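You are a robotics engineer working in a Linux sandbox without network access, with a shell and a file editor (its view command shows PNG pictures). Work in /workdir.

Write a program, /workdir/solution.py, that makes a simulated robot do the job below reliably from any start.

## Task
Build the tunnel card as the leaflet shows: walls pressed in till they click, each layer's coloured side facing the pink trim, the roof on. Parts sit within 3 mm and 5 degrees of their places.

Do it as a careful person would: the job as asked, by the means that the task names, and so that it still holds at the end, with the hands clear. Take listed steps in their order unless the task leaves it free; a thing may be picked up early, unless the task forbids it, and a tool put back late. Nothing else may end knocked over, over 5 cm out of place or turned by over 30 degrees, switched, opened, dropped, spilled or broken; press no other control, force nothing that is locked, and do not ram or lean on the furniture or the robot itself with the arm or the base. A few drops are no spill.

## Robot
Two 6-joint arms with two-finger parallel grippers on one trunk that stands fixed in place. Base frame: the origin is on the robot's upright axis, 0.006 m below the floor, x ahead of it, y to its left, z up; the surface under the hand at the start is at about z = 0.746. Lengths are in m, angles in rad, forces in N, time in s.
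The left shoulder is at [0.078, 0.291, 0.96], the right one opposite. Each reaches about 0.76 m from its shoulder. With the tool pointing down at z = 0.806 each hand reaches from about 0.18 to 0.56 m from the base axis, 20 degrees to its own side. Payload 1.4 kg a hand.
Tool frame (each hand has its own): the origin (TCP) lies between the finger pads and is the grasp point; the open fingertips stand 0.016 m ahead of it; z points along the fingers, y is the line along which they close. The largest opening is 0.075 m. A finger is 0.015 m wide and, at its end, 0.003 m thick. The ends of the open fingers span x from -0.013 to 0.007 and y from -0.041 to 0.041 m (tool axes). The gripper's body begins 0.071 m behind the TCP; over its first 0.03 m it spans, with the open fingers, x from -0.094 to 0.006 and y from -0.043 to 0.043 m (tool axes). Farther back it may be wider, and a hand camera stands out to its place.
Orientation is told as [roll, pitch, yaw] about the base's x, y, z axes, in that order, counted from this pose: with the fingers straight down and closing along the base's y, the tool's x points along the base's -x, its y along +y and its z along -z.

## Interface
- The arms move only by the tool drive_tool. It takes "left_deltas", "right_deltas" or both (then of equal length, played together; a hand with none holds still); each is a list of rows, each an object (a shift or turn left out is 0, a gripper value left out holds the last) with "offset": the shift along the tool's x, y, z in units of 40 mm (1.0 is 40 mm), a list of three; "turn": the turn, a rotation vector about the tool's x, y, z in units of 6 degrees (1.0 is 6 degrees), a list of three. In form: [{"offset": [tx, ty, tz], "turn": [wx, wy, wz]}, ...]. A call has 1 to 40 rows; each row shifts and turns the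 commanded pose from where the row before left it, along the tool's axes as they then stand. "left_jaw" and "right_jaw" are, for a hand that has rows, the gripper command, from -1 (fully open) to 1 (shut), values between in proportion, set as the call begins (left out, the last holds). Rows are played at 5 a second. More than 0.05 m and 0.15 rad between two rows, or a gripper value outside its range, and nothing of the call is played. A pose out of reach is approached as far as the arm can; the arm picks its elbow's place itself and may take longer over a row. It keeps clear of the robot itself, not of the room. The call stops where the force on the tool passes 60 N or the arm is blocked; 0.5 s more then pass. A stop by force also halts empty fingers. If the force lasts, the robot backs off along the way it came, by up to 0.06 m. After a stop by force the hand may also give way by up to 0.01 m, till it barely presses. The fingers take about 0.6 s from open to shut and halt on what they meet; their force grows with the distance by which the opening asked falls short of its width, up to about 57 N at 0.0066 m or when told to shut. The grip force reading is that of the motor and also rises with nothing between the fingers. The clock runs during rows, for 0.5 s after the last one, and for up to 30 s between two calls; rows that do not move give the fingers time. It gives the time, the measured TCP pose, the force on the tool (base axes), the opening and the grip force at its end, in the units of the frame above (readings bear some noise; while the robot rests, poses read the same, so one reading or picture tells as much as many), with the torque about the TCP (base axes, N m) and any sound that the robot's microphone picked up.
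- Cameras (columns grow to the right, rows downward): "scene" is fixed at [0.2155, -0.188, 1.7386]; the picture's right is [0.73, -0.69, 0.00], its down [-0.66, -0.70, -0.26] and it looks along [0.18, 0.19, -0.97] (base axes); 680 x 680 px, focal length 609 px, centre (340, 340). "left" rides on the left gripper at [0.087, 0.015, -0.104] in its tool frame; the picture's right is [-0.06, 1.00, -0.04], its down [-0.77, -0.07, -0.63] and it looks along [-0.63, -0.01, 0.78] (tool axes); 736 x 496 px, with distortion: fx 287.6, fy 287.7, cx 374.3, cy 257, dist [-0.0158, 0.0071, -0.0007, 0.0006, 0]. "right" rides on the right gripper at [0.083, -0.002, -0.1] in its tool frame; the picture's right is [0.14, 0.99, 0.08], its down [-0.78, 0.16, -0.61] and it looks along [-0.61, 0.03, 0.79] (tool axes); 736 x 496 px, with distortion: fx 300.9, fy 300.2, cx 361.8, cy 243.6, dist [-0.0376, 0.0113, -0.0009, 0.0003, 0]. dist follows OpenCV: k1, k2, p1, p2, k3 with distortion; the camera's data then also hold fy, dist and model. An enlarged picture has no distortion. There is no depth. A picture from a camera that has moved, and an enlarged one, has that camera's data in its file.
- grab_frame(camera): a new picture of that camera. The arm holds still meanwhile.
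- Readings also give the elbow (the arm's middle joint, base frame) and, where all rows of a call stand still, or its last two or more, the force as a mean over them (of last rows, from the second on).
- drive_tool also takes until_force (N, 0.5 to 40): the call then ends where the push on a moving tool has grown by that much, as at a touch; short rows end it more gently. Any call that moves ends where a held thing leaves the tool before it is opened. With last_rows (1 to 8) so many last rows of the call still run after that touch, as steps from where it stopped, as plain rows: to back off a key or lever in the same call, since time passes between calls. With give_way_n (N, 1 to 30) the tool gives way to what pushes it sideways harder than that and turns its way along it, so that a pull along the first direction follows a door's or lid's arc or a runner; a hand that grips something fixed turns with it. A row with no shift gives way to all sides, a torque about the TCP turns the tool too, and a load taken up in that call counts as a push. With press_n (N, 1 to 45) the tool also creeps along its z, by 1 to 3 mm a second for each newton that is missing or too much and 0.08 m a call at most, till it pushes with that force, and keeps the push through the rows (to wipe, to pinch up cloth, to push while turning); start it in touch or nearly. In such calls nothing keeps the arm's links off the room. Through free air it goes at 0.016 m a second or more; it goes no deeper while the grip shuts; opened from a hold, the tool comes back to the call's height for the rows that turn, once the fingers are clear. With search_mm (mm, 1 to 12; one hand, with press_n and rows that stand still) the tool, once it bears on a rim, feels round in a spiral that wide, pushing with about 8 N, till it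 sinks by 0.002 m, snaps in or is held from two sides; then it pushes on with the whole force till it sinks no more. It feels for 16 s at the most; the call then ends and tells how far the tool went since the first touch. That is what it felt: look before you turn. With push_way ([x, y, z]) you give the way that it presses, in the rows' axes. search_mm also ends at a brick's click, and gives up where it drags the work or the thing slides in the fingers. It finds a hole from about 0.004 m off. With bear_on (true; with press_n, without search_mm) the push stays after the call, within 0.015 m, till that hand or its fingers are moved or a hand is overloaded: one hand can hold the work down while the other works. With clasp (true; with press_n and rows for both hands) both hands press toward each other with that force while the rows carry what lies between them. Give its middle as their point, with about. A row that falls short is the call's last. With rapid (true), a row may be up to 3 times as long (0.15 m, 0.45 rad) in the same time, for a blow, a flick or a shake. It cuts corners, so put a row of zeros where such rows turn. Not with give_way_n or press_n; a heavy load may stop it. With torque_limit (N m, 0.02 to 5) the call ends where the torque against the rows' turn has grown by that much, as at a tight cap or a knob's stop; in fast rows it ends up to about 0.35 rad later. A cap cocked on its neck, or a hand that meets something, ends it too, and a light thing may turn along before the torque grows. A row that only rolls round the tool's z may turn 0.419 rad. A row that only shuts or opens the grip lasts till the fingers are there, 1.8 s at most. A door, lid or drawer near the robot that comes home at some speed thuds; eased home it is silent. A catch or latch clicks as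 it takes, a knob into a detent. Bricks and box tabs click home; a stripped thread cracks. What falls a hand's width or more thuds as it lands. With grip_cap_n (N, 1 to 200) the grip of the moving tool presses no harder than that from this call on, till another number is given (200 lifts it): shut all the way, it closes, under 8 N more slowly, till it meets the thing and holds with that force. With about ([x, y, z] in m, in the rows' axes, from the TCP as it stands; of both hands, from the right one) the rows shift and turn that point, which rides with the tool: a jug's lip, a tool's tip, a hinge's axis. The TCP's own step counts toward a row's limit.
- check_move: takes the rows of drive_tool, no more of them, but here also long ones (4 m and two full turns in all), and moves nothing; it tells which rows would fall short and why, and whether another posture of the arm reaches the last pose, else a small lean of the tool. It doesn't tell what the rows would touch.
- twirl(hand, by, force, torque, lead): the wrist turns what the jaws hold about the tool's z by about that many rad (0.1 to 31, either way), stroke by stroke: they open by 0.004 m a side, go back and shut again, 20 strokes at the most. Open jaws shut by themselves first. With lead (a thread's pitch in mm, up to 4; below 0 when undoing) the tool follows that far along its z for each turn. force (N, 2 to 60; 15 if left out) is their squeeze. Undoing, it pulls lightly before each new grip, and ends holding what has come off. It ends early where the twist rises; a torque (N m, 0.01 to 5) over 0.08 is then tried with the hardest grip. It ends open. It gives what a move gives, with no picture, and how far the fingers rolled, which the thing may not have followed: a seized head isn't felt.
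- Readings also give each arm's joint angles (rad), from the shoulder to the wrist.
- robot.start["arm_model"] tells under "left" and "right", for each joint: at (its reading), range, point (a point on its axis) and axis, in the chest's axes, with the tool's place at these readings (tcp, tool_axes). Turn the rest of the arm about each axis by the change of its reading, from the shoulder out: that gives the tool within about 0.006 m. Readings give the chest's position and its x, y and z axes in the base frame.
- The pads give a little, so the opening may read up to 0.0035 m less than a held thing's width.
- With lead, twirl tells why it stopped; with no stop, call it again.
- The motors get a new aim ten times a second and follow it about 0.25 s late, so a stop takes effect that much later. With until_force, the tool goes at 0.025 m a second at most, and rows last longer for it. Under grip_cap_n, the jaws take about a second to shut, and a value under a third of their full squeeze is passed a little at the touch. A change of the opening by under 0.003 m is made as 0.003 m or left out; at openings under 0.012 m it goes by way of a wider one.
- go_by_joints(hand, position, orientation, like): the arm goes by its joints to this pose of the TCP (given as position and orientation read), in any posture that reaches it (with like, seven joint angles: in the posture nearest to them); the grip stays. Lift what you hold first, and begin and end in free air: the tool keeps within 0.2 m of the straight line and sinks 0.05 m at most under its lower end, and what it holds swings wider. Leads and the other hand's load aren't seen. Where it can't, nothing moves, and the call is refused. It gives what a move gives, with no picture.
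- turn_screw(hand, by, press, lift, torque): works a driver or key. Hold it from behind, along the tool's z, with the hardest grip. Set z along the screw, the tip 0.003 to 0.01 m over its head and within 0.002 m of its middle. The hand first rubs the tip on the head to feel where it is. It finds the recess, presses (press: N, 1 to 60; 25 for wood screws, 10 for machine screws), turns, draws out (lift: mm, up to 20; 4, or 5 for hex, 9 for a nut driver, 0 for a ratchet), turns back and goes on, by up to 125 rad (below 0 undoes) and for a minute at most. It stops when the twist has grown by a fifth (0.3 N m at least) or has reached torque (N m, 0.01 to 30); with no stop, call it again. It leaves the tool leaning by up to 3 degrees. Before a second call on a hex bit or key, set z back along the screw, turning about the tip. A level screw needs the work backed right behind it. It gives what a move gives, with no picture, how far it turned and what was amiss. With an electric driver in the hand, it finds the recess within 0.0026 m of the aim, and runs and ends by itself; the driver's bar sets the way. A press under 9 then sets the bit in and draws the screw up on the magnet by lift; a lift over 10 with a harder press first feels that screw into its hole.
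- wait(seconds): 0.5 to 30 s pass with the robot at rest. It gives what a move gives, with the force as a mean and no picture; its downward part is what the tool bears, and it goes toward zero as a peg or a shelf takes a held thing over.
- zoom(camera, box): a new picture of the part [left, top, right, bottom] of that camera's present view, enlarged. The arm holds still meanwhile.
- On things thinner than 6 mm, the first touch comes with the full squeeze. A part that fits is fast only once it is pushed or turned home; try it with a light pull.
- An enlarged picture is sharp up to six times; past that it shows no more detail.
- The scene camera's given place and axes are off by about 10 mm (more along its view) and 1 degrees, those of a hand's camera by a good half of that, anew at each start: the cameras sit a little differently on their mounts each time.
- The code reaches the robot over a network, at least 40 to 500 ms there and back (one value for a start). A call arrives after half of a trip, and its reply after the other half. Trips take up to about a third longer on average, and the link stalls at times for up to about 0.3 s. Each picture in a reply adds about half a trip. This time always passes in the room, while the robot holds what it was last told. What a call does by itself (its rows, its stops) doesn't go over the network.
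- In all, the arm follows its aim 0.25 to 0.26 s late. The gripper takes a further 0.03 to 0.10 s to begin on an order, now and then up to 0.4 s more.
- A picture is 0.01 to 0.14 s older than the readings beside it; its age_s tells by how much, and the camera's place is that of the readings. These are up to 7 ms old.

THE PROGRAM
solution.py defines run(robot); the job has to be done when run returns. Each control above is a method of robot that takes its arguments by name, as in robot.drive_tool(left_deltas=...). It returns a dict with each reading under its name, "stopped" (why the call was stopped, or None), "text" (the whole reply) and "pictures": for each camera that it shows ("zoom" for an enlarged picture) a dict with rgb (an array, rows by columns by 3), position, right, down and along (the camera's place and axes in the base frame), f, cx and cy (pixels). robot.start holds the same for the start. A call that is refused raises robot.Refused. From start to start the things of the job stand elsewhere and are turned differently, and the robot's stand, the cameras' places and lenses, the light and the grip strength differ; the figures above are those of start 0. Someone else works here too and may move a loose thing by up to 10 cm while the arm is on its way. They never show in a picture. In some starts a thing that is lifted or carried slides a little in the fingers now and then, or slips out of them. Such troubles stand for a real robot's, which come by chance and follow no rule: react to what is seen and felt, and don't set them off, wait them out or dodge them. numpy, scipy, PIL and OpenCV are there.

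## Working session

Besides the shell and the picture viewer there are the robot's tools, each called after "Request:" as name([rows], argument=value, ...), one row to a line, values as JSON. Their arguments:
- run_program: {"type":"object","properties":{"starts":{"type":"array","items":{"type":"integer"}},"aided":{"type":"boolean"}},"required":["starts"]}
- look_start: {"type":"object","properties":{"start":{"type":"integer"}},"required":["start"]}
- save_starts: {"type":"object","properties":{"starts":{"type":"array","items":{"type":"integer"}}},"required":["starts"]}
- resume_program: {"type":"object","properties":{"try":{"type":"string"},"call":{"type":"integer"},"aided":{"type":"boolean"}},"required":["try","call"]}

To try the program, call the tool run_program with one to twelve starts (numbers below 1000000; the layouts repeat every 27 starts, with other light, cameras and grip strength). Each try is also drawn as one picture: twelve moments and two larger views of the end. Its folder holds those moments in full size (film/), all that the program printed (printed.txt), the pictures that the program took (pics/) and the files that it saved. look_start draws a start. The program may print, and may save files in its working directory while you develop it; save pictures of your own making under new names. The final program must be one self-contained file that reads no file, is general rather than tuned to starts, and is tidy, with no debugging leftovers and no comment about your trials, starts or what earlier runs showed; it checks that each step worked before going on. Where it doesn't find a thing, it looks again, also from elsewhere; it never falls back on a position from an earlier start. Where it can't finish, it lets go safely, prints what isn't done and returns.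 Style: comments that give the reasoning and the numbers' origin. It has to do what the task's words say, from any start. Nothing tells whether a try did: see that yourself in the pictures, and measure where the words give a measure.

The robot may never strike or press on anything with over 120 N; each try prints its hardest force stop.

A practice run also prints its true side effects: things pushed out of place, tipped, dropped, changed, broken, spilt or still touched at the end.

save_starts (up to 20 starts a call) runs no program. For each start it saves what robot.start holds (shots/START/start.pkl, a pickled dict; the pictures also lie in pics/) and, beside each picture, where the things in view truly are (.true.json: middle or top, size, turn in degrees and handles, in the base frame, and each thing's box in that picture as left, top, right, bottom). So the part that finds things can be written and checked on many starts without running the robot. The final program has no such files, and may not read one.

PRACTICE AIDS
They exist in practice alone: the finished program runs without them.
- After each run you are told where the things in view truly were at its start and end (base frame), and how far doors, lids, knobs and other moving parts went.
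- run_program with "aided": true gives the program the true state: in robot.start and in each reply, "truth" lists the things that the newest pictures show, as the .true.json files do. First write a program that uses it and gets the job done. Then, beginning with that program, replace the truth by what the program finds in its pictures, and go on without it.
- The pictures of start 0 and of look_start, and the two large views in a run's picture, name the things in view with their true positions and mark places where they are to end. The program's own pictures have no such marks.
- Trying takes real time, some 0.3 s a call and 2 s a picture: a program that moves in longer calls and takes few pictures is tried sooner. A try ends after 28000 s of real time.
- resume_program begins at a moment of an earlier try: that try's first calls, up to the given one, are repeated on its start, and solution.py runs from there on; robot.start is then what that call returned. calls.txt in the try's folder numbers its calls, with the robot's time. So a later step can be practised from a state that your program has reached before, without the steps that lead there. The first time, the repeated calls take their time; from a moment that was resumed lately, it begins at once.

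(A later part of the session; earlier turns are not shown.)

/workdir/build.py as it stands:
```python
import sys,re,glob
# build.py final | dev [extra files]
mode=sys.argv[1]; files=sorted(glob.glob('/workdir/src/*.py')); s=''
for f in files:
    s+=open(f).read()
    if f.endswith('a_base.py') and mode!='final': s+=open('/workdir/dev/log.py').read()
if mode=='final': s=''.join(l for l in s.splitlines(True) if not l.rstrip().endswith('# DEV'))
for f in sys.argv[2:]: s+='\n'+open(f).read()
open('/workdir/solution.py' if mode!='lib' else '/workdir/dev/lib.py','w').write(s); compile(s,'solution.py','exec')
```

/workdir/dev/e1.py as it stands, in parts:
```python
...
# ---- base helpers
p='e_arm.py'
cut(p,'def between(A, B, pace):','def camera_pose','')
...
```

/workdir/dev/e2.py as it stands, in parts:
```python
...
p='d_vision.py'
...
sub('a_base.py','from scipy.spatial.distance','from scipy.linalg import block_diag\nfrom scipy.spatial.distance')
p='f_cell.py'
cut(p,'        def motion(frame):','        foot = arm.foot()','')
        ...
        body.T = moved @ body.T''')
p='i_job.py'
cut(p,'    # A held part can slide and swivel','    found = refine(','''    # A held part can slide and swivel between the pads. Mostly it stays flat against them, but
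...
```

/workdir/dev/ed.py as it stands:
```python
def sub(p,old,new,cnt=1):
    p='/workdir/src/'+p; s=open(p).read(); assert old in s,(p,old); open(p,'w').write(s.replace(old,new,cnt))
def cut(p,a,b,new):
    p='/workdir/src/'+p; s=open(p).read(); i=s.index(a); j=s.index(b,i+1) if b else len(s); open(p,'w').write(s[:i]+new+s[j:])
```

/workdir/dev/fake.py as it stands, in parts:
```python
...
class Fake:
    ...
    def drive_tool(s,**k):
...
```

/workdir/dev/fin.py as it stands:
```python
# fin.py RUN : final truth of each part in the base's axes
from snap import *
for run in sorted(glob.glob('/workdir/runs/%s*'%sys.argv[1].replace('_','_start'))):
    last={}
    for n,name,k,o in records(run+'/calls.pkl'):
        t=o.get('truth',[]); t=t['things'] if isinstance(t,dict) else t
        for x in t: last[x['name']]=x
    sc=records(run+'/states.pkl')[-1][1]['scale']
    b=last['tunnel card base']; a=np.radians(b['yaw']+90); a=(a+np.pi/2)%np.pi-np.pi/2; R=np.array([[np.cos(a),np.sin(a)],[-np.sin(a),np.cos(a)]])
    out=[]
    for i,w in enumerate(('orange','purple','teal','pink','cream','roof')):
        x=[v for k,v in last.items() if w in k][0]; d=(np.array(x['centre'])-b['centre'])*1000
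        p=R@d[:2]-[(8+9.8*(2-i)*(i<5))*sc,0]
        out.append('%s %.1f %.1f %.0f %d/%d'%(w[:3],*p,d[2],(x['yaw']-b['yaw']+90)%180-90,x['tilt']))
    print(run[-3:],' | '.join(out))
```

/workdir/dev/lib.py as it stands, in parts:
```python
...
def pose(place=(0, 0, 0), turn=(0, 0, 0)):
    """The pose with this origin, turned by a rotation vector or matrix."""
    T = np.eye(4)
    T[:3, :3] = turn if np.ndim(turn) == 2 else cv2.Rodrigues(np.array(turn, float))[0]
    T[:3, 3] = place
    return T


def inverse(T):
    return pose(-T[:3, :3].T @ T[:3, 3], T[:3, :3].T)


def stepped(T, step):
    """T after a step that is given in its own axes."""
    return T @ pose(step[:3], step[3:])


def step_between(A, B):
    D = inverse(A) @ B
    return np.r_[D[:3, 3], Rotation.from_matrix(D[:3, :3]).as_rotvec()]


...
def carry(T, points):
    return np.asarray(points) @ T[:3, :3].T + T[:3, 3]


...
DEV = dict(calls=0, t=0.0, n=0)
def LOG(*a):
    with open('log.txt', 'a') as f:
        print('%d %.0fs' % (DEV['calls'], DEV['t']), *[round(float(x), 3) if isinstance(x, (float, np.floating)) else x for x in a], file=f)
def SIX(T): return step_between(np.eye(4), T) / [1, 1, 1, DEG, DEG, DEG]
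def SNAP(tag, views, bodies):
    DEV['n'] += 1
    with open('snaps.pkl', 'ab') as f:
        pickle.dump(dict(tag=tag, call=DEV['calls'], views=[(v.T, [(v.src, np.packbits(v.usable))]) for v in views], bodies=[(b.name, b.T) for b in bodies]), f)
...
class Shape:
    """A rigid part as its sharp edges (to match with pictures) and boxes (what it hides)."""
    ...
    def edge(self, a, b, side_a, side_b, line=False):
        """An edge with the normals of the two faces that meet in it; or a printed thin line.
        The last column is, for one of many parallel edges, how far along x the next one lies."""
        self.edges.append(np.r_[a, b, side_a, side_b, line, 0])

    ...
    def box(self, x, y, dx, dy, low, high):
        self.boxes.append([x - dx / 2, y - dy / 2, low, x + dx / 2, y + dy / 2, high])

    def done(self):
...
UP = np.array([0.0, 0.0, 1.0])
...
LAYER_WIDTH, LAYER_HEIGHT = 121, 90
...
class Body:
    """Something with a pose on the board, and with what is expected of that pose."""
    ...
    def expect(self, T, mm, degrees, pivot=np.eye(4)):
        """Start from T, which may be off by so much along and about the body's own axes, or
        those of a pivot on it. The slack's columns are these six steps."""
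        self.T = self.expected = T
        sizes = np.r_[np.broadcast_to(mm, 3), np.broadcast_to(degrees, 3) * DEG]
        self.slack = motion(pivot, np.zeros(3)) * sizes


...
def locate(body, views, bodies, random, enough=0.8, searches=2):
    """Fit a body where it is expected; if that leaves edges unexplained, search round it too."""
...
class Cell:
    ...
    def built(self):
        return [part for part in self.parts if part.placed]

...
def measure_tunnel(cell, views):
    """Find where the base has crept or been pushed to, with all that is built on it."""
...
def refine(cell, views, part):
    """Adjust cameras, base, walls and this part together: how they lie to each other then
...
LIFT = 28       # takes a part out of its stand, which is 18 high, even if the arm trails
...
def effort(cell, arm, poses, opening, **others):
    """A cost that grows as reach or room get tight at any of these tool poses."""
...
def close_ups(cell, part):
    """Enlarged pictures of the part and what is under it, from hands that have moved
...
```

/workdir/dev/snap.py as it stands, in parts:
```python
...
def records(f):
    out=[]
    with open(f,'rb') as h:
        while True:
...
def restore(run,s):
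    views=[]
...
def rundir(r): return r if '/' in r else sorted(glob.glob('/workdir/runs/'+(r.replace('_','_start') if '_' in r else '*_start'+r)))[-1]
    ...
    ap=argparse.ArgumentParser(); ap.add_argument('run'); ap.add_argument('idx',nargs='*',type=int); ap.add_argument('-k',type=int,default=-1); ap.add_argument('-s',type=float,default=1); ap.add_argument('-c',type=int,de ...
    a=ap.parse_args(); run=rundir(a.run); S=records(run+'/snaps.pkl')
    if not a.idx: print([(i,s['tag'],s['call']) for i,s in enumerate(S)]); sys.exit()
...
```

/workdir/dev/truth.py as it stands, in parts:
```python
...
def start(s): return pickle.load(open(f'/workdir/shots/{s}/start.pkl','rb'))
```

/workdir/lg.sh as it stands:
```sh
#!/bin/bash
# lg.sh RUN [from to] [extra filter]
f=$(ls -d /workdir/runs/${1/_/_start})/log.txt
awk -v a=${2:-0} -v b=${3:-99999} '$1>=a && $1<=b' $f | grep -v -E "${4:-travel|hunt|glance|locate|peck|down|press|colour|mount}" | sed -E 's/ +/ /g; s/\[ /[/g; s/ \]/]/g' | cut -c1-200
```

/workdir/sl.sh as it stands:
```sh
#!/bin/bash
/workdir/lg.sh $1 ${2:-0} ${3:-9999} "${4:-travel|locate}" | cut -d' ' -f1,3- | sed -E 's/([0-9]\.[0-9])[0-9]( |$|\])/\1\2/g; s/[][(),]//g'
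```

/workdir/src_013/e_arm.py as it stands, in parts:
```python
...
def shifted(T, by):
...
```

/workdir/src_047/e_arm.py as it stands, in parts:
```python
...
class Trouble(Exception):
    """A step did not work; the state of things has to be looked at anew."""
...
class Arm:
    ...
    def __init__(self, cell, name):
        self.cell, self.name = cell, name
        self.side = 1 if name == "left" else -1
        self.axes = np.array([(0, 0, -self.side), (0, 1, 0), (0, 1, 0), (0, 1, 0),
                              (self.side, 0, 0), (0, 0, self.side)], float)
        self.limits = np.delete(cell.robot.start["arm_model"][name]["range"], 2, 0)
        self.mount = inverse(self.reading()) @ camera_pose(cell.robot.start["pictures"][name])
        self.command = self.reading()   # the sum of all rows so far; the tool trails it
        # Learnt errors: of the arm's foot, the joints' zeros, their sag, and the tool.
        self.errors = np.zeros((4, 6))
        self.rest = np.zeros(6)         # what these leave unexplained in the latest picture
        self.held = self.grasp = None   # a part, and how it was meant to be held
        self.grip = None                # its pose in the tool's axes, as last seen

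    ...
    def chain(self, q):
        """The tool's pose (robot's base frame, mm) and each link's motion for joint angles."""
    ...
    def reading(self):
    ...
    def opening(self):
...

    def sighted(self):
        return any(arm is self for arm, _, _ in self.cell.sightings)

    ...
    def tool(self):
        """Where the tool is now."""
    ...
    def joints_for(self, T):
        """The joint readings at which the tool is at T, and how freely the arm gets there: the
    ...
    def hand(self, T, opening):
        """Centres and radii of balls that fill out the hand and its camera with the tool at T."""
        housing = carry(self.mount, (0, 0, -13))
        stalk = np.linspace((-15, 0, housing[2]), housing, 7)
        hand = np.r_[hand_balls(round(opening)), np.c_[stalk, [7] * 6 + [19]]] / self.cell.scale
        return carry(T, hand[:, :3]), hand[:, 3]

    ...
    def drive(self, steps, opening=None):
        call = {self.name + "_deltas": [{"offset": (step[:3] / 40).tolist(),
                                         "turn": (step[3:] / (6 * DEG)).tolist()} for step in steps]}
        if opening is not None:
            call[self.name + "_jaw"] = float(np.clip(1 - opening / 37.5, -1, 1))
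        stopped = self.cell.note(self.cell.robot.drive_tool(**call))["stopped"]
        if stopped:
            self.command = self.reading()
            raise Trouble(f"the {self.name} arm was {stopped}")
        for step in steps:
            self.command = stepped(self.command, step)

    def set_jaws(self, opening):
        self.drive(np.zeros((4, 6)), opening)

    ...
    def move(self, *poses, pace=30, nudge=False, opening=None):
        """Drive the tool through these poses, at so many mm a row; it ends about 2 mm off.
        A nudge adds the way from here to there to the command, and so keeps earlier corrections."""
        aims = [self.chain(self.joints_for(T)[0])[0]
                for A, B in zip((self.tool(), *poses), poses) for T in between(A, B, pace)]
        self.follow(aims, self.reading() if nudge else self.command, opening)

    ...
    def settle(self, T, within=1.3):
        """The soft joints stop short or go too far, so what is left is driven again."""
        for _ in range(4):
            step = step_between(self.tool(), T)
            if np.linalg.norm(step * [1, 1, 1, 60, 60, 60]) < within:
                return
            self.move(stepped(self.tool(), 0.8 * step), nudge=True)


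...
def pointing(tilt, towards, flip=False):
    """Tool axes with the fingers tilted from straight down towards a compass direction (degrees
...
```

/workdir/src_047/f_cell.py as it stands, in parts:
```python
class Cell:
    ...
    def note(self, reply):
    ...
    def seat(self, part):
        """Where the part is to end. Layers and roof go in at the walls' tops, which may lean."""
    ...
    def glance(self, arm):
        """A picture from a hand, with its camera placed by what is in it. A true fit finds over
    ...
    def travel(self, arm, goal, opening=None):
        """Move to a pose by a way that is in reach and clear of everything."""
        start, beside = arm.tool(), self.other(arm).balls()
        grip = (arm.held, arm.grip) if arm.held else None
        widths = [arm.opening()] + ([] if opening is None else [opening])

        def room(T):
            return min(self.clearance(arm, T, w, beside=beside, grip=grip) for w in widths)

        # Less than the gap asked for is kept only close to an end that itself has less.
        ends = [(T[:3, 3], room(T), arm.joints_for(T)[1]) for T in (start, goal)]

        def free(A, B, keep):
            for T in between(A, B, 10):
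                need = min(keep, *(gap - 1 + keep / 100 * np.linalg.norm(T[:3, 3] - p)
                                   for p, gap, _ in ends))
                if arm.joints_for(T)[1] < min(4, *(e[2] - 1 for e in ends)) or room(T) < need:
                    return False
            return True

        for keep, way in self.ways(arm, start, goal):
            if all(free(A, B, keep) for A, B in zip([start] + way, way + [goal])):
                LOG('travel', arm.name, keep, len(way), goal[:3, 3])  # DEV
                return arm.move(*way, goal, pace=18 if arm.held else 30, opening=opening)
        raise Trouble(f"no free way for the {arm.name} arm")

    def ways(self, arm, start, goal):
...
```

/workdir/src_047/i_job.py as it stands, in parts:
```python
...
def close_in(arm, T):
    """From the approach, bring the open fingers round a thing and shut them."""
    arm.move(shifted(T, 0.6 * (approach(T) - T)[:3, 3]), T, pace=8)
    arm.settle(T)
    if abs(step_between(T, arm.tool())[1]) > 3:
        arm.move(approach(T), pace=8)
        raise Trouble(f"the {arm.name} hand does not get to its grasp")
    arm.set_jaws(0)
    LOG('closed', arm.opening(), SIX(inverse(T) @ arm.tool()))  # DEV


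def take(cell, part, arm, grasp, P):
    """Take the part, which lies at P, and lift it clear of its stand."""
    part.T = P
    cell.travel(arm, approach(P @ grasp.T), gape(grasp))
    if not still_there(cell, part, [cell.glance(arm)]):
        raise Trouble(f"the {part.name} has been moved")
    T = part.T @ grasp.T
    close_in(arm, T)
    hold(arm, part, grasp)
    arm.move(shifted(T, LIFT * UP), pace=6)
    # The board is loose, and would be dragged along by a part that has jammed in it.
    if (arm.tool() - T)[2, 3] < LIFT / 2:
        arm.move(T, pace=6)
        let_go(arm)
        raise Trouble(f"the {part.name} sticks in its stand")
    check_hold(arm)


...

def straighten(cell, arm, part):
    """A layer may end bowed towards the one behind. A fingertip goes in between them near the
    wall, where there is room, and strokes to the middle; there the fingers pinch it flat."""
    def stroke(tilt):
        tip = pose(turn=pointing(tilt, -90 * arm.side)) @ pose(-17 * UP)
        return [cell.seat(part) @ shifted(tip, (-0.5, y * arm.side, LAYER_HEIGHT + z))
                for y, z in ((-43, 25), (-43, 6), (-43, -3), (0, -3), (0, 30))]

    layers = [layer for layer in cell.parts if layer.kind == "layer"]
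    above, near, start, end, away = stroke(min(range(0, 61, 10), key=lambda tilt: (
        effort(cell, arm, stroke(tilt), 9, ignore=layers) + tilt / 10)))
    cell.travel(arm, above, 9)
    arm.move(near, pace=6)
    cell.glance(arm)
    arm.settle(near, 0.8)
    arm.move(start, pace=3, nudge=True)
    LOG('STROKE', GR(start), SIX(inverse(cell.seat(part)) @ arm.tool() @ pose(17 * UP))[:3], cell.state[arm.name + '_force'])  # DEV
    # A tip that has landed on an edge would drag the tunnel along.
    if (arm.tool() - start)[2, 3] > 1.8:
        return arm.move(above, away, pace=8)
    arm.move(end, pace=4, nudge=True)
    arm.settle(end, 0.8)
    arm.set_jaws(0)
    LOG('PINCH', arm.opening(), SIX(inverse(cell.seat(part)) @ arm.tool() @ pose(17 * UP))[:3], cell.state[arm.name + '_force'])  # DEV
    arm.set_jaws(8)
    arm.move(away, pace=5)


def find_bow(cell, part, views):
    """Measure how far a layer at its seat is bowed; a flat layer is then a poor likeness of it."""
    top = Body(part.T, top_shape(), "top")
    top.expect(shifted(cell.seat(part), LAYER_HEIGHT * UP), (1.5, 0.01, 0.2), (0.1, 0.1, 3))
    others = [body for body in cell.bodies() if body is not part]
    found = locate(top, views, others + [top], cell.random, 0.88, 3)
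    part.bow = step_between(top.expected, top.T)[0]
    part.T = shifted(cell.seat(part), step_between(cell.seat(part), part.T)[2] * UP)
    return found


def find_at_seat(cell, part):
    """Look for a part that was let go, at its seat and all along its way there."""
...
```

View /workdir/m.png

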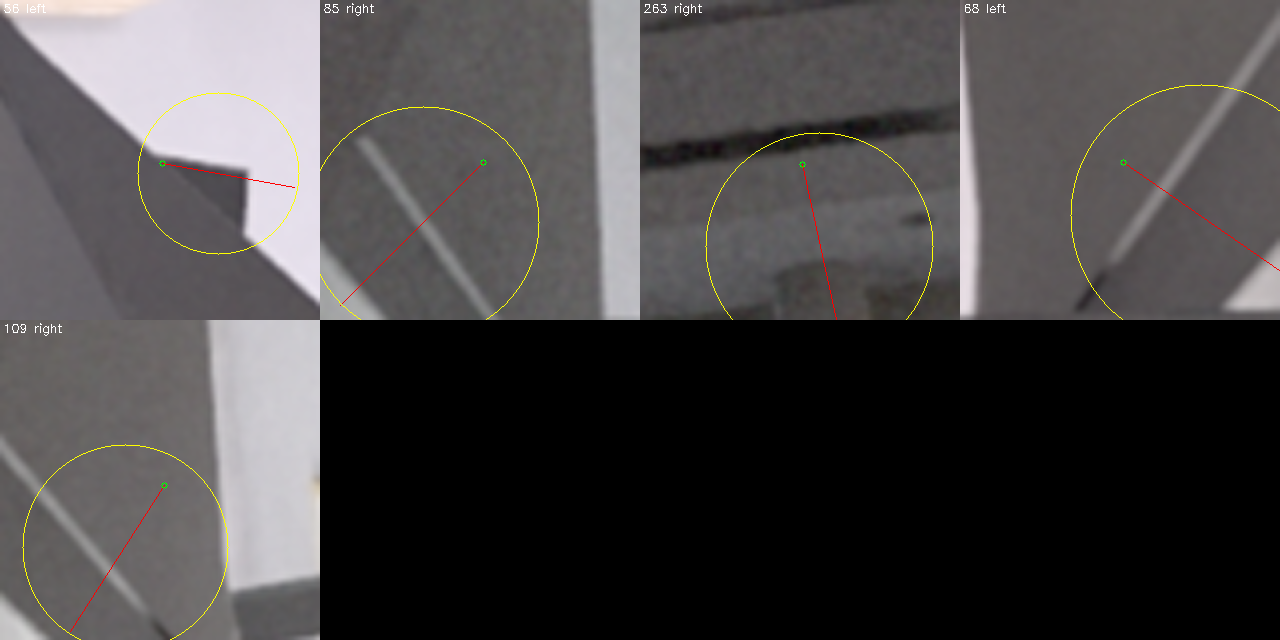

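```bash
cd /workdir && for r in runs/047_*; do echo -n "${r: -2}: "; grep -E 'BOW|STROKE|PINCH|LOOSEN' $r/log.txt | sed -E 's/ +/ /g; s/\[ /[/g; s/ \]/]/g; s/ layer//' | awk '{ if ($3=="BOW") { if ($5>0.9||$5<-0.9) printf "%s@%s %.1f; ", $4,$1,$5 } else if ($3=="LOOSEN") printf "L-%s; ", $4; else {$1="";$2=""; printf "\n     %s; ", $0} }'; echo; done; python3 dev/fin.py 047 | cut -c1-220; cat dev/xp.py; cat dev/resume.py
```

```text
54: L-teal; L-pink; 
62: 
65: L-teal; teal@212 1.0; 
66: 
68: teal@285 1.6; 
       STROKE (11 35 114|t30 to89) [-1.1 44.39 89.09] [0.4, 0.9, 2.1]; teal@299 1.6; 
70: 
72: 
74: L-purple; L-purple; L-purple; teal@266 3.5; 
       STROKE (14 36 112|t40 to89) [-0.3 42.52 87.32] [-4.8, -1.5, 0.6]; 
       PINCH 1.9 [0.03 -0.49 89.42] [-1.3, -0.5, 1.0]; 
75: 
76: teal@276 1.5; 
       STROKE (11 37 114|t30 to92) [-1.66 43.2 87.6] [2.0, 1.7, 1.3]; 
       PINCH 2.0 [-1.56 -0.51 86.92] [6.0, 2.0, 0.1]; teal@295 2.0; 
       STROKE (6 35 114|t30 to94) [-0.25 43.34 88.48] [-0.3, -0.3, 2.8]; 
       PINCH 1.8 [0.55 0.66 88.55] [5.8, 0.2, 2.6]; teal@313 1.1; 
78: teal@267 2.3; 
       STROKE (11 30 112|t40 to89) [-1.48 42.7 87.21] [-0.6, 0.3, 1.6]; 
       PINCH 1.9 [-0.87 0.65 87.51] [5.6, 1.0, 0.0]; teal@288 3.2; 
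       STROKE (7 32 114|t30 to90) [-0.23 42.42 83.97] [5.3, 3.4, 0.2]; 
       PINCH 1.9 [0.47 0.01 88.18] [-6.2, -2.0, 0.6]; teal@306 3.5; 
       STROKE (2 30 114|t30 to91) [-1.56 44.26 92.91] [5.8, 1.5, 10.1]; teal@321 3.5; 
       STROKE (2 30 114|t30 to91) [2.56 45.53 92.6] [4.8, 2.2, 8.4]; 
80: L-purple; teal@228 1.2; 
t54 ora 0.1 -0.1 49 0/0 | pur -0.3 0.2 42 0/0 | tea 0.2 0.6 44 0/0 | pin -0.3 0.9 48 0/0 | cre 0.3 0.2 50 0/0 | roo -0.8 0.5 100 0/0
t62 ora -0.6 -0.1 51 0/0 | pur 0.2 0.6 44 0/0 | tea 1.0 0.3 46 -1/0 | pin -0.2 0.9 50 0/0 | cre -0.4 0.6 52 0/0 | roo 1.0 -0.7 103 0/0
t65 ora 0.8 -0.0 49 0/0 | pur 0.4 0.3 42 0/0 | tea 0.1 0.6 45 0/0 | pin 0.7 0.9 48 0/0 | cre 0.4 0.2 50 0/0 | roo 0.1 -0.4 101 0/0
t66 ora 0.6 -0.2 48 0/0 | pur 1.0 -0.1 41 0/0 | tea 0.3 0.8 44 0/0 | pin 0.7 -0.1 47 1/0 | cre 0.1 -0.2 49 0/0 | roo 1.2 0.9 99 1/0
t68 ora 0.6 -0.4 49 0/0 | pur -0.0 0.1 42 0/0 | tea 0.4 0.6 44 0/0 | pin -0.3 0.1 47 0/0 | cre 0.1 -0.4 49 0/0 | roo -0.6 0.6 99 0/0
t70 ora -0.4 -0.1 50 0/0 | pur 0.3 0.3 43 0/0 | tea 1.0 0.6 46 0/0 | pin -0.2 -0.1 49 0/0 | cre 0.5 0.2 51 0/0 | roo 20.5 -6.0 108 -6/0
t72 ora -0.2 -0.6 49 0/0 | pur 0.1 -0.4 42 0/0 | tea -0.6 0.0 44 0/0 | pin -0.3 0.3 47 0/0 | cre 0.0 0.5 49 0/0 | roo 0.6 0.9 98 0/0
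t74 ora -0.2 0.5 50 0/0 | pur 0.4 0.3 43 0/0 | tea 0.1 0.1 45 0/0 | pin 0.8 1.0 49 0/0 | cre 0.4 0.8 51 0/0 | roo 0.1 -0.9 101 0/0
t75 ora -0.3 -0.5 50 1/0 | pur -0.6 -0.3 43 1/0 | tea -93.7 185.5 48 -1/13 | pin 3.5 -188.1 37 0/0 | cre 8.7 186.1 39 0/3 | roo 74.1 -230.5 8 21/0
t76 ora -0.2 -0.9 50 0/0 | pur -0.5 -0.2 43 0/0 | tea -0.8 0.5 45 0/0 | pin -0.2 0.1 49 0/0 | cre -0.6 0.8 51 0/0 | roo 0.1 -0.6 101 0/0
t78 ora 0.6 -0.5 51 0/0 | pur 0.3 0.7 43 0/0 | tea 3.1 0.8 46 -2/1 | pin 9.6 -185.2 38 -1/0 | cre 16.9 191.9 40 -1/3 | roo 96.3 -216.9 8 -47/0
t80 ora -0.0 -0.3 48 0/0 | pur 0.3 0.5 41 0/0 | tea 0.5 0.3 43 0/0 | pin -0.3 0.2 46 0/0 | cre -0.1 -0.0 48 0/0 | roo 0.4 -0.7 97 0/0
def band_shape():
    s = Shape()
    for x in (-1.47, 1.47):
        s.edge((x, -9, 0), (x, 9, 0), UP, (np.sign(x), 0, 0))
    s.box(0, 0, 2.94, 18, -12, 0)
    return s.done()
def profile(cell, part):
    part.T = cell.seat(part)
    views = list(close_ups(cell, part).values())
    others = [b for b in cell.bodies() if b is not part]; out=[]
    for y in range(-45, 46, 15):
        b = Body(part.T, band_shape(), 'band')
        b.expect(cell.seat(part) @ pose((0, y, LAYER_HEIGHT)), (2, 0.01, 1), (0.5, 0.1, 4))
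        f = locate(b, views, others + [b], cell.random, 0.9, 3)
        out.append((f, *step_between(b.expected, b.T)[[0, 2]]))
    LOG('PROFILE', np.array(out).T); print(np.array(out).T.round(1))
    SNAP('prof', views, cell.bodies())
# resume.py RUN CALL exp.py : solution.py = dev build + state before call CALL+1 + exp.py's trial(cell)
from snap import *
import base64,zlib,truth
run=rundir(sys.argv[1]); call=int(sys.argv[2]); s=dict(records(run+'/states.pkl'))[call]
pics={c:load(run+'/pics/000_%s.png'%c) for c in ('left','right','scene')}
for d in pics.values(): d['rgb']=d['rgb']*0
blob=base64.b64encode(zlib.compress(pickle.dumps((s,pics,truth.start(0)['arm_model'])))).decode()
open('/tmp/res.py','w').write(open(sys.argv[3]).read()+'''
def run(robot):
    import base64, zlib
    s, pics, model = pickle.loads(zlib.decompress(base64.b64decode("%s")))
    robot = Spy(robot); robot.start = dict(robot.start, pictures=pics, arm_model=model); DEV['calls'] = %d
    cell = DEV['cell'] = Cell(robot); RESTORE(cell, s)
    try: trial(cell)
    except Exception: LOG(traceback.format_exc()); print(traceback.format_exc()[-300:])
'''%(blob,call))
subprocess.run(['python3','/workdir/build.py','dev','/tmp/res.py'])
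```

```bash
cd /workdir/dev && cat t3.py; python3 t3.py 047_78 teal 255 306 | cut -c1-170; python3 t3.py 047_76 teal 270 313 | cut -c1-170
```

```text
from snap import *
run=rundir(sys.argv[1]); last=None
for n,name,k,o in records(run+'/calls.pkl'):
    t=o.get('truth',[]); t=t['things'] if isinstance(t,dict) else t
    x=[x for x in t if sys.argv[2] in x['name']]
    if x and int(sys.argv[3])<=n<=int(sys.argv[4]):
        x=x[0]; s={a:b for a,b in x.items() if a not in('box','name','boxes')}
        if s!=last: print(n,name,s)
        last=s
255 drive_tool {'centre': [0.491, -0.016, 0.898], 'size': [0.12, 0.003, 0.089], 'yaw': -90.0, 'tilt': 2, 'foot_top_z': [0.845, 0.952]}
256 drive_tool {'centre': [0.493, -0.016, 0.898], 'size': [0.12, 0.003, 0.089], 'yaw': -90.0, 'tilt': 5, 'foot_top_z': [0.845, 0.952]}
257 drive_tool {'centre': [0.491, -0.018, 0.9], 'size': [0.12, 0.003, 0.089], 'yaw': -90.0, 'tilt': 1, 'foot_top_z': [0.847, 0.953]}
260 drive_tool {'centre': [0.492, -0.018, 0.807], 'size': [0.12, 0.003, 0.089], 'yaw': -92.0, 'tilt': 0, 'foot_top_z': [0.753, 0.86]}
280 drive_tool {'centre': [0.489, -0.018, 0.807], 'size': [0.12, 0.003, 0.089], 'yaw': -92.0, 'tilt': 0, 'foot_top_z': [0.753, 0.86]}
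281 drive_tool {'centre': [0.489, -0.018, 0.807], 'size': [0.12, 0.003, 0.089], 'yaw': -91.0, 'tilt': 0, 'foot_top_z': [0.753, 0.86]}
295 drive_tool {'centre': [0.488, -0.018, 0.807], 'size': [0.12, 0.003, 0.089], 'yaw': -91.0, 'tilt': 0, 'foot_top_z': [0.753, 0.86]}
296 drive_tool {'centre': [0.487, -0.02, 0.807], 'size': [0.12, 0.003, 0.089], 'yaw': -91.0, 'tilt': 1, 'foot_top_z': [0.753, 0.86]}
298 drive_tool {'centre': [0.484, -0.02, 0.807], 'size': [0.12, 0.003, 0.089], 'yaw': -90.0, 'tilt': 0, 'foot_top_z': [0.754, 0.861]}
299 drive_tool {'centre': [0.484, -0.02, 0.807], 'size': [0.12, 0.003, 0.089], 'yaw': -89.0, 'tilt': 0, 'foot_top_z': [0.753, 0.86]}
270 drive_tool {'centre': [0.501, -0.123, 0.795], 'size': [0.119, 0.003, 0.088], 'yaw': -88.0, 'tilt': 0, 'foot_top_z': [0.742, 0.848]}
280 drive_tool {'centre': [0.502, -0.122, 0.795], 'size': [0.119, 0.003, 0.088], 'yaw': -88.0, 'tilt': 0, 'foot_top_z': [0.742, 0.848]}
285 drive_tool {'centre': [0.501, -0.123, 0.795], 'size': [0.119, 0.003, 0.088], 'yaw': -88.0, 'tilt': 0, 'foot_top_z': [0.742, 0.848]}
287 drive_tool {'centre': [0.497, -0.124, 0.795], 'size': [0.119, 0.003, 0.088], 'yaw': -88.0, 'tilt': 0, 'foot_top_z': [0.742, 0.848]}
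288 drive_tool {'centre': [0.497, -0.124, 0.795], 'size': [0.119, 0.003, 0.088], 'yaw': -86.0, 'tilt': 0, 'foot_top_z': [0.742, 0.848]}
305 drive_tool {'centre': [0.497, -0.124, 0.795], 'size': [0.119, 0.003, 0.088], 'yaw': -87.0, 'tilt': 0, 'foot_top_z': [0.742, 0.848]}
306 drive_tool {'centre': [0.497, -0.124, 0.795], 'size': [0.119, 0.003, 0.088], 'yaw': -86.0, 'tilt': 0, 'foot_top_z': [0.742, 0.848]}
307 drive_tool {'centre': [0.497, -0.124, 0.795], 'size': [0.119, 0.003, 0.088], 'yaw': -86.0, 'tilt': 1, 'foot_top_z': [0.742, 0.848]}
308 drive_tool {'centre': [0.497, -0.124, 0.795], 'size': [0.119, 0.003, 0.088], 'yaw': -86.0, 'tilt': 0, 'foot_top_z': [0.742, 0.848]}
```

```bash
cd /workdir/dev && cat x1.py | head -40; python3 st.py 047_78 267 302 right teal base | cut -c1-200; cat > t12.py <<'E'
# t12.py RUN: top profile of teal in every 'placed teal' snapshot
from snap import *
from lib import *
import lib
lib.LOG=lambda *a:None
def band(w):
    s=Shape()
    for x in (-1.47,1.47): s.edge((x,-w,0),(x,w,0),UP,(np.sign(x),0,0))
    s.box(0,0,2.94,2*w,-12,0); return s.done()
rnd=np.random.default_rng(0)
for r in sys.argv[1:]:
  run=rundir(r)
  for s in records(run+'/snaps.pkl'):
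    if 'placed teal' not in s['tag'] and s['tag']!='prof': continue
    views,bodies=restore(run,s); part=[b for b in bodies if 'teal' in b.name][0]; others=[b for b in bodies if b is not part]; out=[]
    if part.T[2,3]>15: continue
    for y in range(-48,49,8):
        b=Body(part.T,band(7),'band'); b.expect(part.T@pose((0,y,90)),(2,.01,.1),(.1,.1,4))
        f=locate(b,views,others+[b],rnd,.9,3); out.append((f,step_between(b.expected,b.T)[0]))
    print(r,s['call'],' '.join('%4.1f%s'%(x,'?' if f<.55 else ' ') for f,x in out))
E
OMP_NUM_THREADS=1 python3 t12.py 047_78 047_76 047_74 047_68 047_80
```

```text
def trial(cell):
    part = next(p for p in cell.parts if not p.placed)
    persist(cell, install, part, remedy=recover)
268 5 [490.  24. 906.] lag [ 1. -0. -4.] F [ 1. -1.  2.] op9.9 (array([492., -18., 807.]), 0) (array([483., -18., 761.]), 0)
269 5 [490.  24. 885.] lag [ 1.  0. -1.] F [-8. -3.  0.] op9.9 (array([492., -18., 807.]), 0) (array([483., -18., 761.]), 0)
271 2 [492.  24. 884.] lag [-0. -1. -3.] F [-7. -2. -1.] op9.9 (array([492., -18., 807.]), 0) (array([483., -18., 761.]), 0)
272 2 [491.  24. 883.] lag [-0. -1. -4.] F [-5. -3. -0.] op9.9 (array([492., -18., 807.]), 0) (array([483., -18., 761.]), 0)
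273 2 [490.  24. 882.] lag [ 0. -1. -3.] F [-4. -1.  1.] op9.9 (array([492., -18., 807.]), 0) (array([483., -18., 761.]), 0)
274 4 [490.  23. 873.] lag [ 1. -1. -3.] F [-1.  0.  2.] op9.9 (array([492., -18., 807.]), 0) (array([483., -18., 761.]), 0)
275 12 [491. -22. 867.] lag [1. 0. 1.] F [ 6.  3. -0.] op9.9 (array([492., -18., 807.]), 0) (array([483., -18., 761.]), 0)
276 2 [491. -20. 870.] lag [ 1. -0.  2.] F [ 1.  0. -2.] op9.9 (array([492., -18., 807.]), 0) (array([483., -18., 761.]), 0)
277 2 [492. -20. 872.] lag [ 0. -0.  1.] F [-0.  0. -2.] op9.9 (array([492., -18., 807.]), 0) (array([483., -18., 761.]), 0)
278 2 [491. -21. 871.] lag [0. 1. 1.] F [6. 3. 1.] op9.9 (array([492., -18., 807.]), 0) (array([483., -18., 761.]), 0)
279 2 [490. -21. 871.] lag [0. 1. 1.] F [ 6.  2. -0.] op9.9 (array([492., -18., 807.]), 0) (array([483., -18., 761.]), 0)
280 4 [490. -20. 872.] lag [ 0. -0.  1.] F [6. 1. 0.] op1.9 (array([489., -18., 807.]), 0) (array([481., -18., 761.]), 0)
281 4 [490. -19. 872.] lag [ 1. -1.  0.] F [-3. -1. -1.] op7.7 (array([489., -18., 807.]), 0) (array([481., -18., 761.]), 0)
282 8 [491. -20. 903.] lag [-0. -1.  1.] F [ 1. -1. -2.] op7.7 (array([489., -18., 807.]), 0) (array([481., -18., 761.]), 0)
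289 3 [488.  29. 905.] lag [-0. -1. -3.] F [-7. -4.  0.] op7.7 (array([489., -18., 807.]), 0) (array([481., -18., 761.]), 0)
290 5 [486.  28. 885.] lag [ 1. -1. -2.] F [2. 1. 2.] op7.7 (array([489., -18., 807.]), 0) (array([481., -18., 761.]), 0)
292 2 [488.  27. 884.] lag [ 1. -1. -2.] F [-2. -2.  1.] op7.7 (array([489., -18., 807.]), 0) (array([481., -18., 761.]), 0)
293 2 [488.  27. 884.] lag [ 0. -0. -3.] F [-0.  1.  2.] op7.7 (array([489., -18., 807.]), 0) (array([481., -18., 761.]), 0)
294 2 [488.  28. 882.] lag [ 0. -0. -2.] F [1. 0. 2.] op7.7 (array([489., -18., 807.]), 0) (array([481., -18., 761.]), 0)
295 4 [488.  27. 871.] lag [-0.  0.  1.] F [5. 3. 0.] op7.7 (array([488., -18., 807.]), 0) (array([481., -18., 761.]), 0)
296 12 [487. -16. 872.] lag [ 1. -0.  1.] F [ 7.  3. -0.] op7.7 (array([487., -20., 807.]), 1) (array([479., -21., 761.]), 0)
297 2 [488. -16. 873.] lag [ 1. -1.  1.] F [ 0.  1. -2.] op7.7 (array([487., -20., 807.]), 1) (array([479., -21., 761.]), 0)
298 4 [489. -16. 874.] lag [-0. -0. -0.] F [-6. -2.  1.] op1.9 (array([484., -20., 807.]), 0) (array([476., -21., 762.]), 0)
299 4 [488. -17. 873.] lag [1. 0. 1.] F [7. 3. 1.] op7.7 (array([484., -20., 807.]), 0) (array([476., -21., 761.]), 0)
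300 8 [488. -16. 905.] lag [-0. -1.  0.] F [ 1.  1. -1.] op7.7 (array([484., -20., 807.]), 0) (array([476., -21., 761.]), 0)
047_78 267  1.7   1.9   2.1   2.4   2.5   2.5   2.6   2.6   2.4   2.2   1.9   1.4   0.9 
047_78 288  1.3   1.9   2.4   3.0   3.3   3.5   3.6   3.8   1.3?  1.1   0.4? -0.5  -1.3 
047_78 306  1.0   9.5   2.2   2.9   3.3   3.5   3.5   3.7   3.7   3.3   2.4   1.4   0.6 
047_78 321  9.8   1.5   2.1   2.8   3.3   3.5   3.6   3.7   3.9   3.7   2.9   9.8   1.1 
047_76 276  0.8   1.0   1.2   1.4   1.5   1.5   1.5   1.5   1.5   1.4   1.0   0.6   0.3 
047_76 295  0.9   1.2   1.6   1.8   2.0   2.0   2.0   2.1   2.2   2.0   1.6   1.0   0.6 
047_76 313  0.7   0.8   1.0   1.1   1.1   1.1   1.1   1.1   1.3   1.3   1.1   0.7   0.4 
047_74 266  1.4   2.0   2.6   3.1   3.3   3.4   3.5   3.7   3.8   3.5   2.7   1.9   1.0 
047_74 285  0.5   0.7   0.9   0.9   0.9   0.9   0.8   0.9   1.1   1.0   0.8   0.4   0.1 
047_68 285  0.7   0.9   1.2   1.4   1.5   1.6   1.6   1.6   1.7   1.5   1.2   0.8   0.4 
047_68 299  0.7   0.9   1.2   1.4   1.6   1.6   1.6   1.7   1.7   1.5   1.2   0.8   0.5 
047_80 228  0.7   0.8   1.0   1.1   1.2   1.2   1.2   1.3   1.5   1.6   1.4   1.1   0.7 
```

```bash
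cd /workdir/dev && cat > e.py <<'E'
from ed import *
sub('e_arm.py','''        self.command = self.reading()   # the sum of all rows so far; the tool trails it
''','''        self.command = self.reading()   # the sum of all rows so far; the tool trails it
        self.trust = 20                 # on how many readings in free air that sum rests
''')
sub('e_arm.py','''        housing = carry(self.mount, (0, 0, -13))
''','''        # The housing's radius is 21 mm; so far from the fingertips it strays more than they do.
        housing = carry(self.mount, (0, 0, -16))
''')
sub('e_arm.py','[7] * 6 + [19]','[9] * 6 + [27]')
sub('e_arm.py','''    def sighted(self):''','''    def pushed(self):
        """Whether the hand rests on something. In free air, friction feigns up to 14 N sideways,
        but under 4 N upward and 0.2 N m."""
        force, torque = (self.cell.state[self.name + key] for key in ("_force", "_wrist_torque"))
        return force[2] > 6.5 or np.linalg.norm(force) > 20 or np.linalg.norm(torque) > 0.6

    def sighted(self):''')
cut('e_arm.py','        stopped = self.cell.note(','    def set_jaws','''        reply = self.cell.note(self.cell.robot.drive_tool(**call))
        for step in steps:
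            self.command = stepped(self.command, step)
        if reply["stopped"] or "out of reach" in reply["text"]:
            self.command, self.trust = self.reading(), 0
        if reply["stopped"]:
            raise Trouble(f"the {self.name} arm was {reply['stopped']}")

    def arrive(self):
        """After a move through free air, the tool lies within 6 mm and a degree of its command.
        Where the robot has cut a move short, this is how the sum of the rows is set right."""
        if self.pushed():
            raise Trouble(f"the {self.name} hand has run into something")
        lag = step_between(self.command, self.reading())
        self.trust = 1 + self.trust * (np.linalg.norm(lag * [1, 1, 1, 250, 250, 250]) < 10)
        self.command = stepped(self.command, lag / self.trust)

''')
sub('e_arm.py','''        aims = [self.chain(self.joints_for(T)[0])[0]
''','''        aims = [self.chain(np.clip(self.joints_for(T)[0], *(self.limits + (0.01, -0.01)).T))[0]
''')
sub('e_arm.py','''            if np.linalg.norm(step * [1, 1, 1, 60, 60, 60]) < within:
''','''            if np.linalg.norm(step * [1, 1, 1, 60, 60, 60]) < within or self.pushed():
''')
sub('f_cell.py','''                return arm.move(*way, goal, pace=18 if arm.held else 30, opening=opening)
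''','''                arm.move(*way, goal, pace=18 if arm.held else 30, opening=opening)
                return arm.arrive()
''')
sub('i_job.py','''    if abs(step_between(T, arm.tool())[1]) > 3:
''','''    if abs(step_between(T, arm.tool())[1]) > 3 or arm.pushed():
''')
sub('i_job.py','''    if (arm.tool() - T)[2, 3] < LIFT / 2:
''','''    if (arm.tool() - T)[2, 3] < LIFT / 2 and cell.state[arm.name + "_force"][2] < -5:
''')
cut('i_job.py','def straighten(','def find_bow','''def straighten(cell, arm, part):
    """A layer may end bowed towards the one behind, by two creases 22 mm from its middle. A
    fingertip goes in between the layers near the wall, where there is room, and strokes along;
    at each crease the fingers pinch the layer flat."""
    def at(y, z, tilt):
        tip = pose(turn=pointing(tilt, -90 * arm.side)) @ pose(-17 * UP)
        return cell.seat(part) @ shifted(tip, (0, -y * arm.side, LAYER_HEIGHT + z))

    layers = [layer for layer in cell.parts if layer.kind == "layer"]
    tilt = min(range(0, 61, 10), key=lambda tilt: tilt / 10 + effort(
        cell, arm, [at(y, z, tilt) for y, z in product((45, -22), (-3, 25))], 9, ignore=layers))
    cell.travel(arm, at(45, 25, tilt), 8)
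    arm.move(at(45, 8, tilt), pace=6)
    cell.glance(arm)
    for y, z in ((45, 4), (45, 2), (45, 0), (45, -3), (22, -4), (-22, -4)):
        arm.move(at(y, z, tilt), pace=4, nudge=True)
        arm.settle(at(y, z, tilt), 0.9)
        LOG('STROKE', tilt, y, z, SIX(inverse(cell.seat(part)) @ arm.tool() @ pose(17 * UP))[:3], cell.state[arm.name + '_force'])  # DEV
        # A tip that has landed on an edge would drag the tunnel along.
        if arm.pushed() or (arm.tool() - at(y, z, tilt))[2, 3] > 2:
            break
        if abs(y) == 22:
            arm.set_jaws(0)
            LOG('PINCH', arm.opening())  # DEV
            arm.set_jaws(8)
    arm.move(shifted(arm.tool(), 30 * UP), pace=5, nudge=True)


''')
E
python3 e.py; cat > x1.py <<'E'
def trial(cell):
    part = next(p for p in cell.parts if not p.placed)
    for _ in range(2):
        straighten(cell, part.arm, part)
        find_at_seat(cell, part)
        print('bow', round(part.bow, 1))
E
python3 - <<'E'
import truth,numpy as np
print(np.array(truth.start(0)['arm_model']['right']['range']).round(2))
E
python3 resume.py 047_78 267 x1.py
```

```text
[[-2.58  3.02]
 [-1.54  2.06]
 [ 0.    0.  ]
 [ 0.03  3.05]
 [-1.54  1.54]
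 [ 0.03  3.11]
 [-2.06  2.06]]
```

Request:
resume_program(try="runs/047_start78", call=267, aided=true)

```text
start 78: the program ran to its end; ended at 457 s after 63 calls; force stops 0; side effects: none; picture: runs/048_start78/film.png
truly, at the start (base frame, m): orange sky layer middle [0.414, -0.203, 0.8], turned -93.0 degrees; purple hill layer middle [0.602, 0.166, 0.792], turned -93.0 degrees; teal tree layer middle [0.428, 0.174, 0.795], turned -93.0 degrees; pink tulip layer middle [0.5, -0.207, 0.799], turned -93.0 degrees; cream window layer middle [0.511, 0.17, 0.801], turned -93.0 degrees; tunnel card roof middle [0.596, -0.242, 0.769], turned -139.0 degrees; white grooved wall middle [0.538, 0.292, 0.807], turned 87.0 degrees; white grooved wall middle [0.462, -0.301, 0.807], turned -87.0 degrees; tunnel card base middle [0.506, -0.019, 0.761], turned -93.0 degrees; blue project board middle [0.504, -0.018, 0.76], turned -93.0 degrees
truly, at the end (base frame, m): orange sky layer middle [0.506, -0.044, 0.812], turned -95.0 degrees; purple hill layer middle [0.496, -0.043, 0.804], turned -95.0 degrees; teal tree layer middle [0.487, -0.042, 0.807], turned -96.0 degrees; pink tulip layer middle [0.487, -0.205, 0.799], turned -90.0 degrees; cream window layer middle [0.478, 0.172, 0.801], turned -90.0 degrees; tunnel card roof middle [0.584, -0.235, 0.769], turned -136.0 degrees; white grooved wall middle [0.492, 0.02, 0.811], turned 84.0 degrees; white grooved wall middle [0.481, -0.104, 0.811], turned -95.0 degrees; tunnel card base middle [0.478, -0.041, 0.761], turned -95.0 degrees; blue project board middle [0.481, -0.017, 0.76], turned -90.0 degrees; tunnel card leaflet middle [0.775, 0.02, 0.88], turned -92.0 degrees
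bow -0.4
bow 3.2
```

```bash
cd /workdir/dev && ../sl.sh 048_78 0 999 'travel|locate|glance|scan'; OMP_NUM_THREADS=1 python3 t12.py 048_78;  python3 st.py 048_78 267 332 right teal base | sed -E 's/\(array|[][(),]//g; s/ +/ /g' | awk '{k=$(NF-7) $(NF-6) $(NF-5) $(NF-3) $(NF-2); if (k!=l) print; l=k}'
```

```text
271 STROKE 40 45 4 -0.1 44.6 93.8 -2.3 -0.5 0.9
272 STROKE 40 45 2 -0.4 44.5 91.8 -0.6 0.0 1.4
277 STROKE 40 45 0 0.6 45.5 91.5 5.0 1.9 0.2
281 STROKE 40 45 -3 -0.0 44.9 86.9 -0.9 -0.2 1.6
284 STROKE 40 22 -4 -0.3 21.9 86.2 6.9 4.2 0.3
285 PINCH 2.2
291 STROKE 40 -22 -4 0.3 -21.8 86.3 2.2 1.5 4.4
292 PINCH 2.2
300 BOW teal layer -0.413
300 PLACED teal layer 0.923 1.3 -0.7 0.2 -0. 0. 0.9 base -0.8 -10.9 -4.
304 STROKE 40 45 4 0.0 45.1 94.4 -1.1 -0.4 1.3
309 STROKE 40 45 2 0.7 45.1 92.1 5.4 2.5 -1.0
310 STROKE 40 45 0 -0.5 44.9 90.1 5.7 3.2 -0.3
312 STROKE 40 45 -3 -0.2 44.8 87.7 1.5 1.3 1.4
316 STROKE 40 22 -4 0.4 21.8 86.1 4.3 2.4 -0.6
317 PINCH 2.2
321 STROKE 40 -22 -4 -0.1 -21.8 86.1 5.5 1.8 -0.2
322 PINCH 2.2
326 hunt tunnel 0.389 0.549 -3.7 -25.4 1.0 -0.7 0.2 -3.6
326 hunt tunnel 0.353 0.5 -9.2 -25.3 0.2 -0.4 -0.2 -9.3
326 hunt tunnel 0.321 0.345 -5.8 -33.3 -0.8 0.9 1.4 -4.6
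326 hunt tunnel 0.319 0.386 -4.3 -26.1 -0.5 -0.0 0.2 2.
326 hunt tunnel 0.2 0.3 -2.3 -34.8 0.8 0.3 0.8 -9.8
330 BOW teal layer 3.242
330 PLACED teal layer 0.926 0.0 -0.2 0.3 -0. 0. -0.0 base -4.9 -24.8 -5.2
048_78 300  2.6   3.3   3.9   4.6  -1.5  -1.0  -0.5   0.1   0.7   0.7   0.5   0.0  -0.4 
048_78 330  0.9   1.4   2.1   2.7   3.1   3.2   3.3   3.4   3.5   3.2   2.4   1.5   0.7 
268 5 489. 25. 905. lag 2. 1. -2. F -6. -4. -1. op8.0 492. -18. 807. 0 483. -18. 761. 0
282 7 491. 2. 868. lag -0. 1. 1. F 1. 2. -1. op8.0 491. -18. 807. 0 482. -19. 761. 0
285 4 490. 3. 872. lag 0. 1. 1. F -5. -2. -0. op2.2 487. -19. 807. 1 478. -18. 762. 1
287 12 491. -39. 870. lag 0. -2. 0. F 2. 1. -1. op8.6 488. -26. 807. 0 480. -25. 761. 0
288 2 491. -40. 871. lag 0. -2. -0. F 0. 1. -1. op8.6 488. -27. 807. 0 480. -27. 761. 0
289 2 490. -42. 872. lag 1. -1. -2. F -5. 0. -0. op8.6 488. -28. 807. 0 480. -27. 761. 0
292 4 491. -41. 870. lag 1. -2. -3. F -3. -1. 2. op2.2 487. -28. 807. 1 480. -27. 761. 0
293 4 491. -40. 870. lag 1. -2. -3. F 2. -0. 3. op8.6 489. -28. 807. 1 480. -27. 761. 0
294 8 491. -42. 895. lag 1. -0. 2. F 1. 0. -3. op8.6 488. -28. 807. 0 480. -28. 761. 0
317 4 492. -10. 871. lag 1. 1. 0. F 6. 3. 1. op2.2 486. -29. 807. 1 479. -28. 761. 0
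318 4 492. -10. 871. lag 1. 1. 0. F 7. 3. 0. op8.6 487. -29. 807. 1 479. -28. 761. 0
319 12 492. -50. 871. lag 0. -2. -1. F 6. 2. -0. op8.6 487. -38. 807. 0 479. -38. 761. 0
320 2 491. -52. 870. lag 0. -3. -1. F 4. 1. -2. op8.6 487. -40. 807. 0 479. -39. 761. 0
322 4 490. -54. 870. lag 0. -2. -1. F -3. 0. 0. op2.2 487. -42. 807. 1 478. -41. 761. 0
323 4 490. -54. 870. lag 1. -2. -1. F 6. 2. 0. op8.3 488. -42. 807. 0 478. -41. 761. 0
324 8 490. -54. 899. lag 0. -2. 0. F 0. 0. -2. op8.3 487. -42. 807. 0 478. -41. 761. 0
```

```bash
cd /workdir/dev && cat > xq.py <<'E'
def band(w):
    s=Shape()
    for x in (-1.47,1.47): s.edge((x,-w,0),(x,w,0),UP,(np.sign(x),0,0))
    s.box(0,0,2.94,2*w,-12,0); return s.done()
def prof(cell, part, tag):
    part.T = cell.seat(part)
    views = list(close_ups(cell, part).values())
    measure_tunnel(cell, views); part.expect(cell.seat(part), 1, 1); refine(cell, views, part); z = SIX(inverse(cell.seat(part)) @ part.T); part.T = cell.seat(part)
    others = [b for b in cell.bodies() if b is not part]; out=[]
    for y in range(-48, 49, 12):
        b = Body(part.T, band(7), 'band'); b.expect(part.T @ pose((1, y, LAYER_HEIGHT)), (1.3, 0.01, .1), (0.1, 0.1, 3))
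        f = locate(b, views, others + [b], cell.random, 0.9, 3); out.append((f, step_between(b.expected, b.T)[0] + 1))
    w = [carry(inverse(cell.base.T) @ p.T, 105 * UP) for p in cell.built()[:2]]
    print(tag, ' '.join('%4.1f' % x if f > .5 else '  ? ' for f, x in out), 'base', SIX(cell.base.T)[[0, 1, 5]].round(1), 'span %.1f' % (w[0] - w[1])[1], z[[1, 2, 3]].round(1))
    SNAP('prof', views, cell.bodies())
E
cat xq.py > x1.py; cat >> x1.py <<'E'
def trial(cell):
    part = next(p for p in cell.parts if not p.placed); arm = part.arm
    def at(y, z, tilt=30, x=0):
        tip = pose(turn=pointing(tilt, -90 * arm.side)) @ pose(-17 * UP)
        return cell.seat(part) @ shifted(tip, (x, -y * arm.side, LAYER_HEIGHT + z))
    prof(cell, part, 'start ')
    cell.travel(arm, at(45, 25), 8)
    arm.move(at(45, 8), pace=6); cell.glance(arm)
    for y, z in ((45, 4), (45, 2), (45, 0), (45, -3), (22, -3)):
        arm.move(at(y, z), pace=4, nudge=True); arm.settle(at(y, z), 0.9)
    prof(cell, part, 'stroke')
    arm.move(at(22, -3, x=-2), pace=1, nudge=True)
    prof(cell, part, 'pull 2')
    arm.move(at(22, -3, x=-3), pace=1, nudge=True)
    prof(cell, part, 'pull 3')
    arm.settle(at(22, -3, x=0), 0.9)
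    prof(cell, part, 'back  ')
    arm.set_jaws(0)
    prof(cell, part, 'pinch ')
    arm.set_jaws(7)
    prof(cell, part, 'open  ')
    arm.move(shifted(arm.tool(), 30 * UP), pace=5, nudge=True)
    prof(cell, part, 'away  ')
E
python3 resume.py 047_78 267 x1.py
```

```text
(no output)
```

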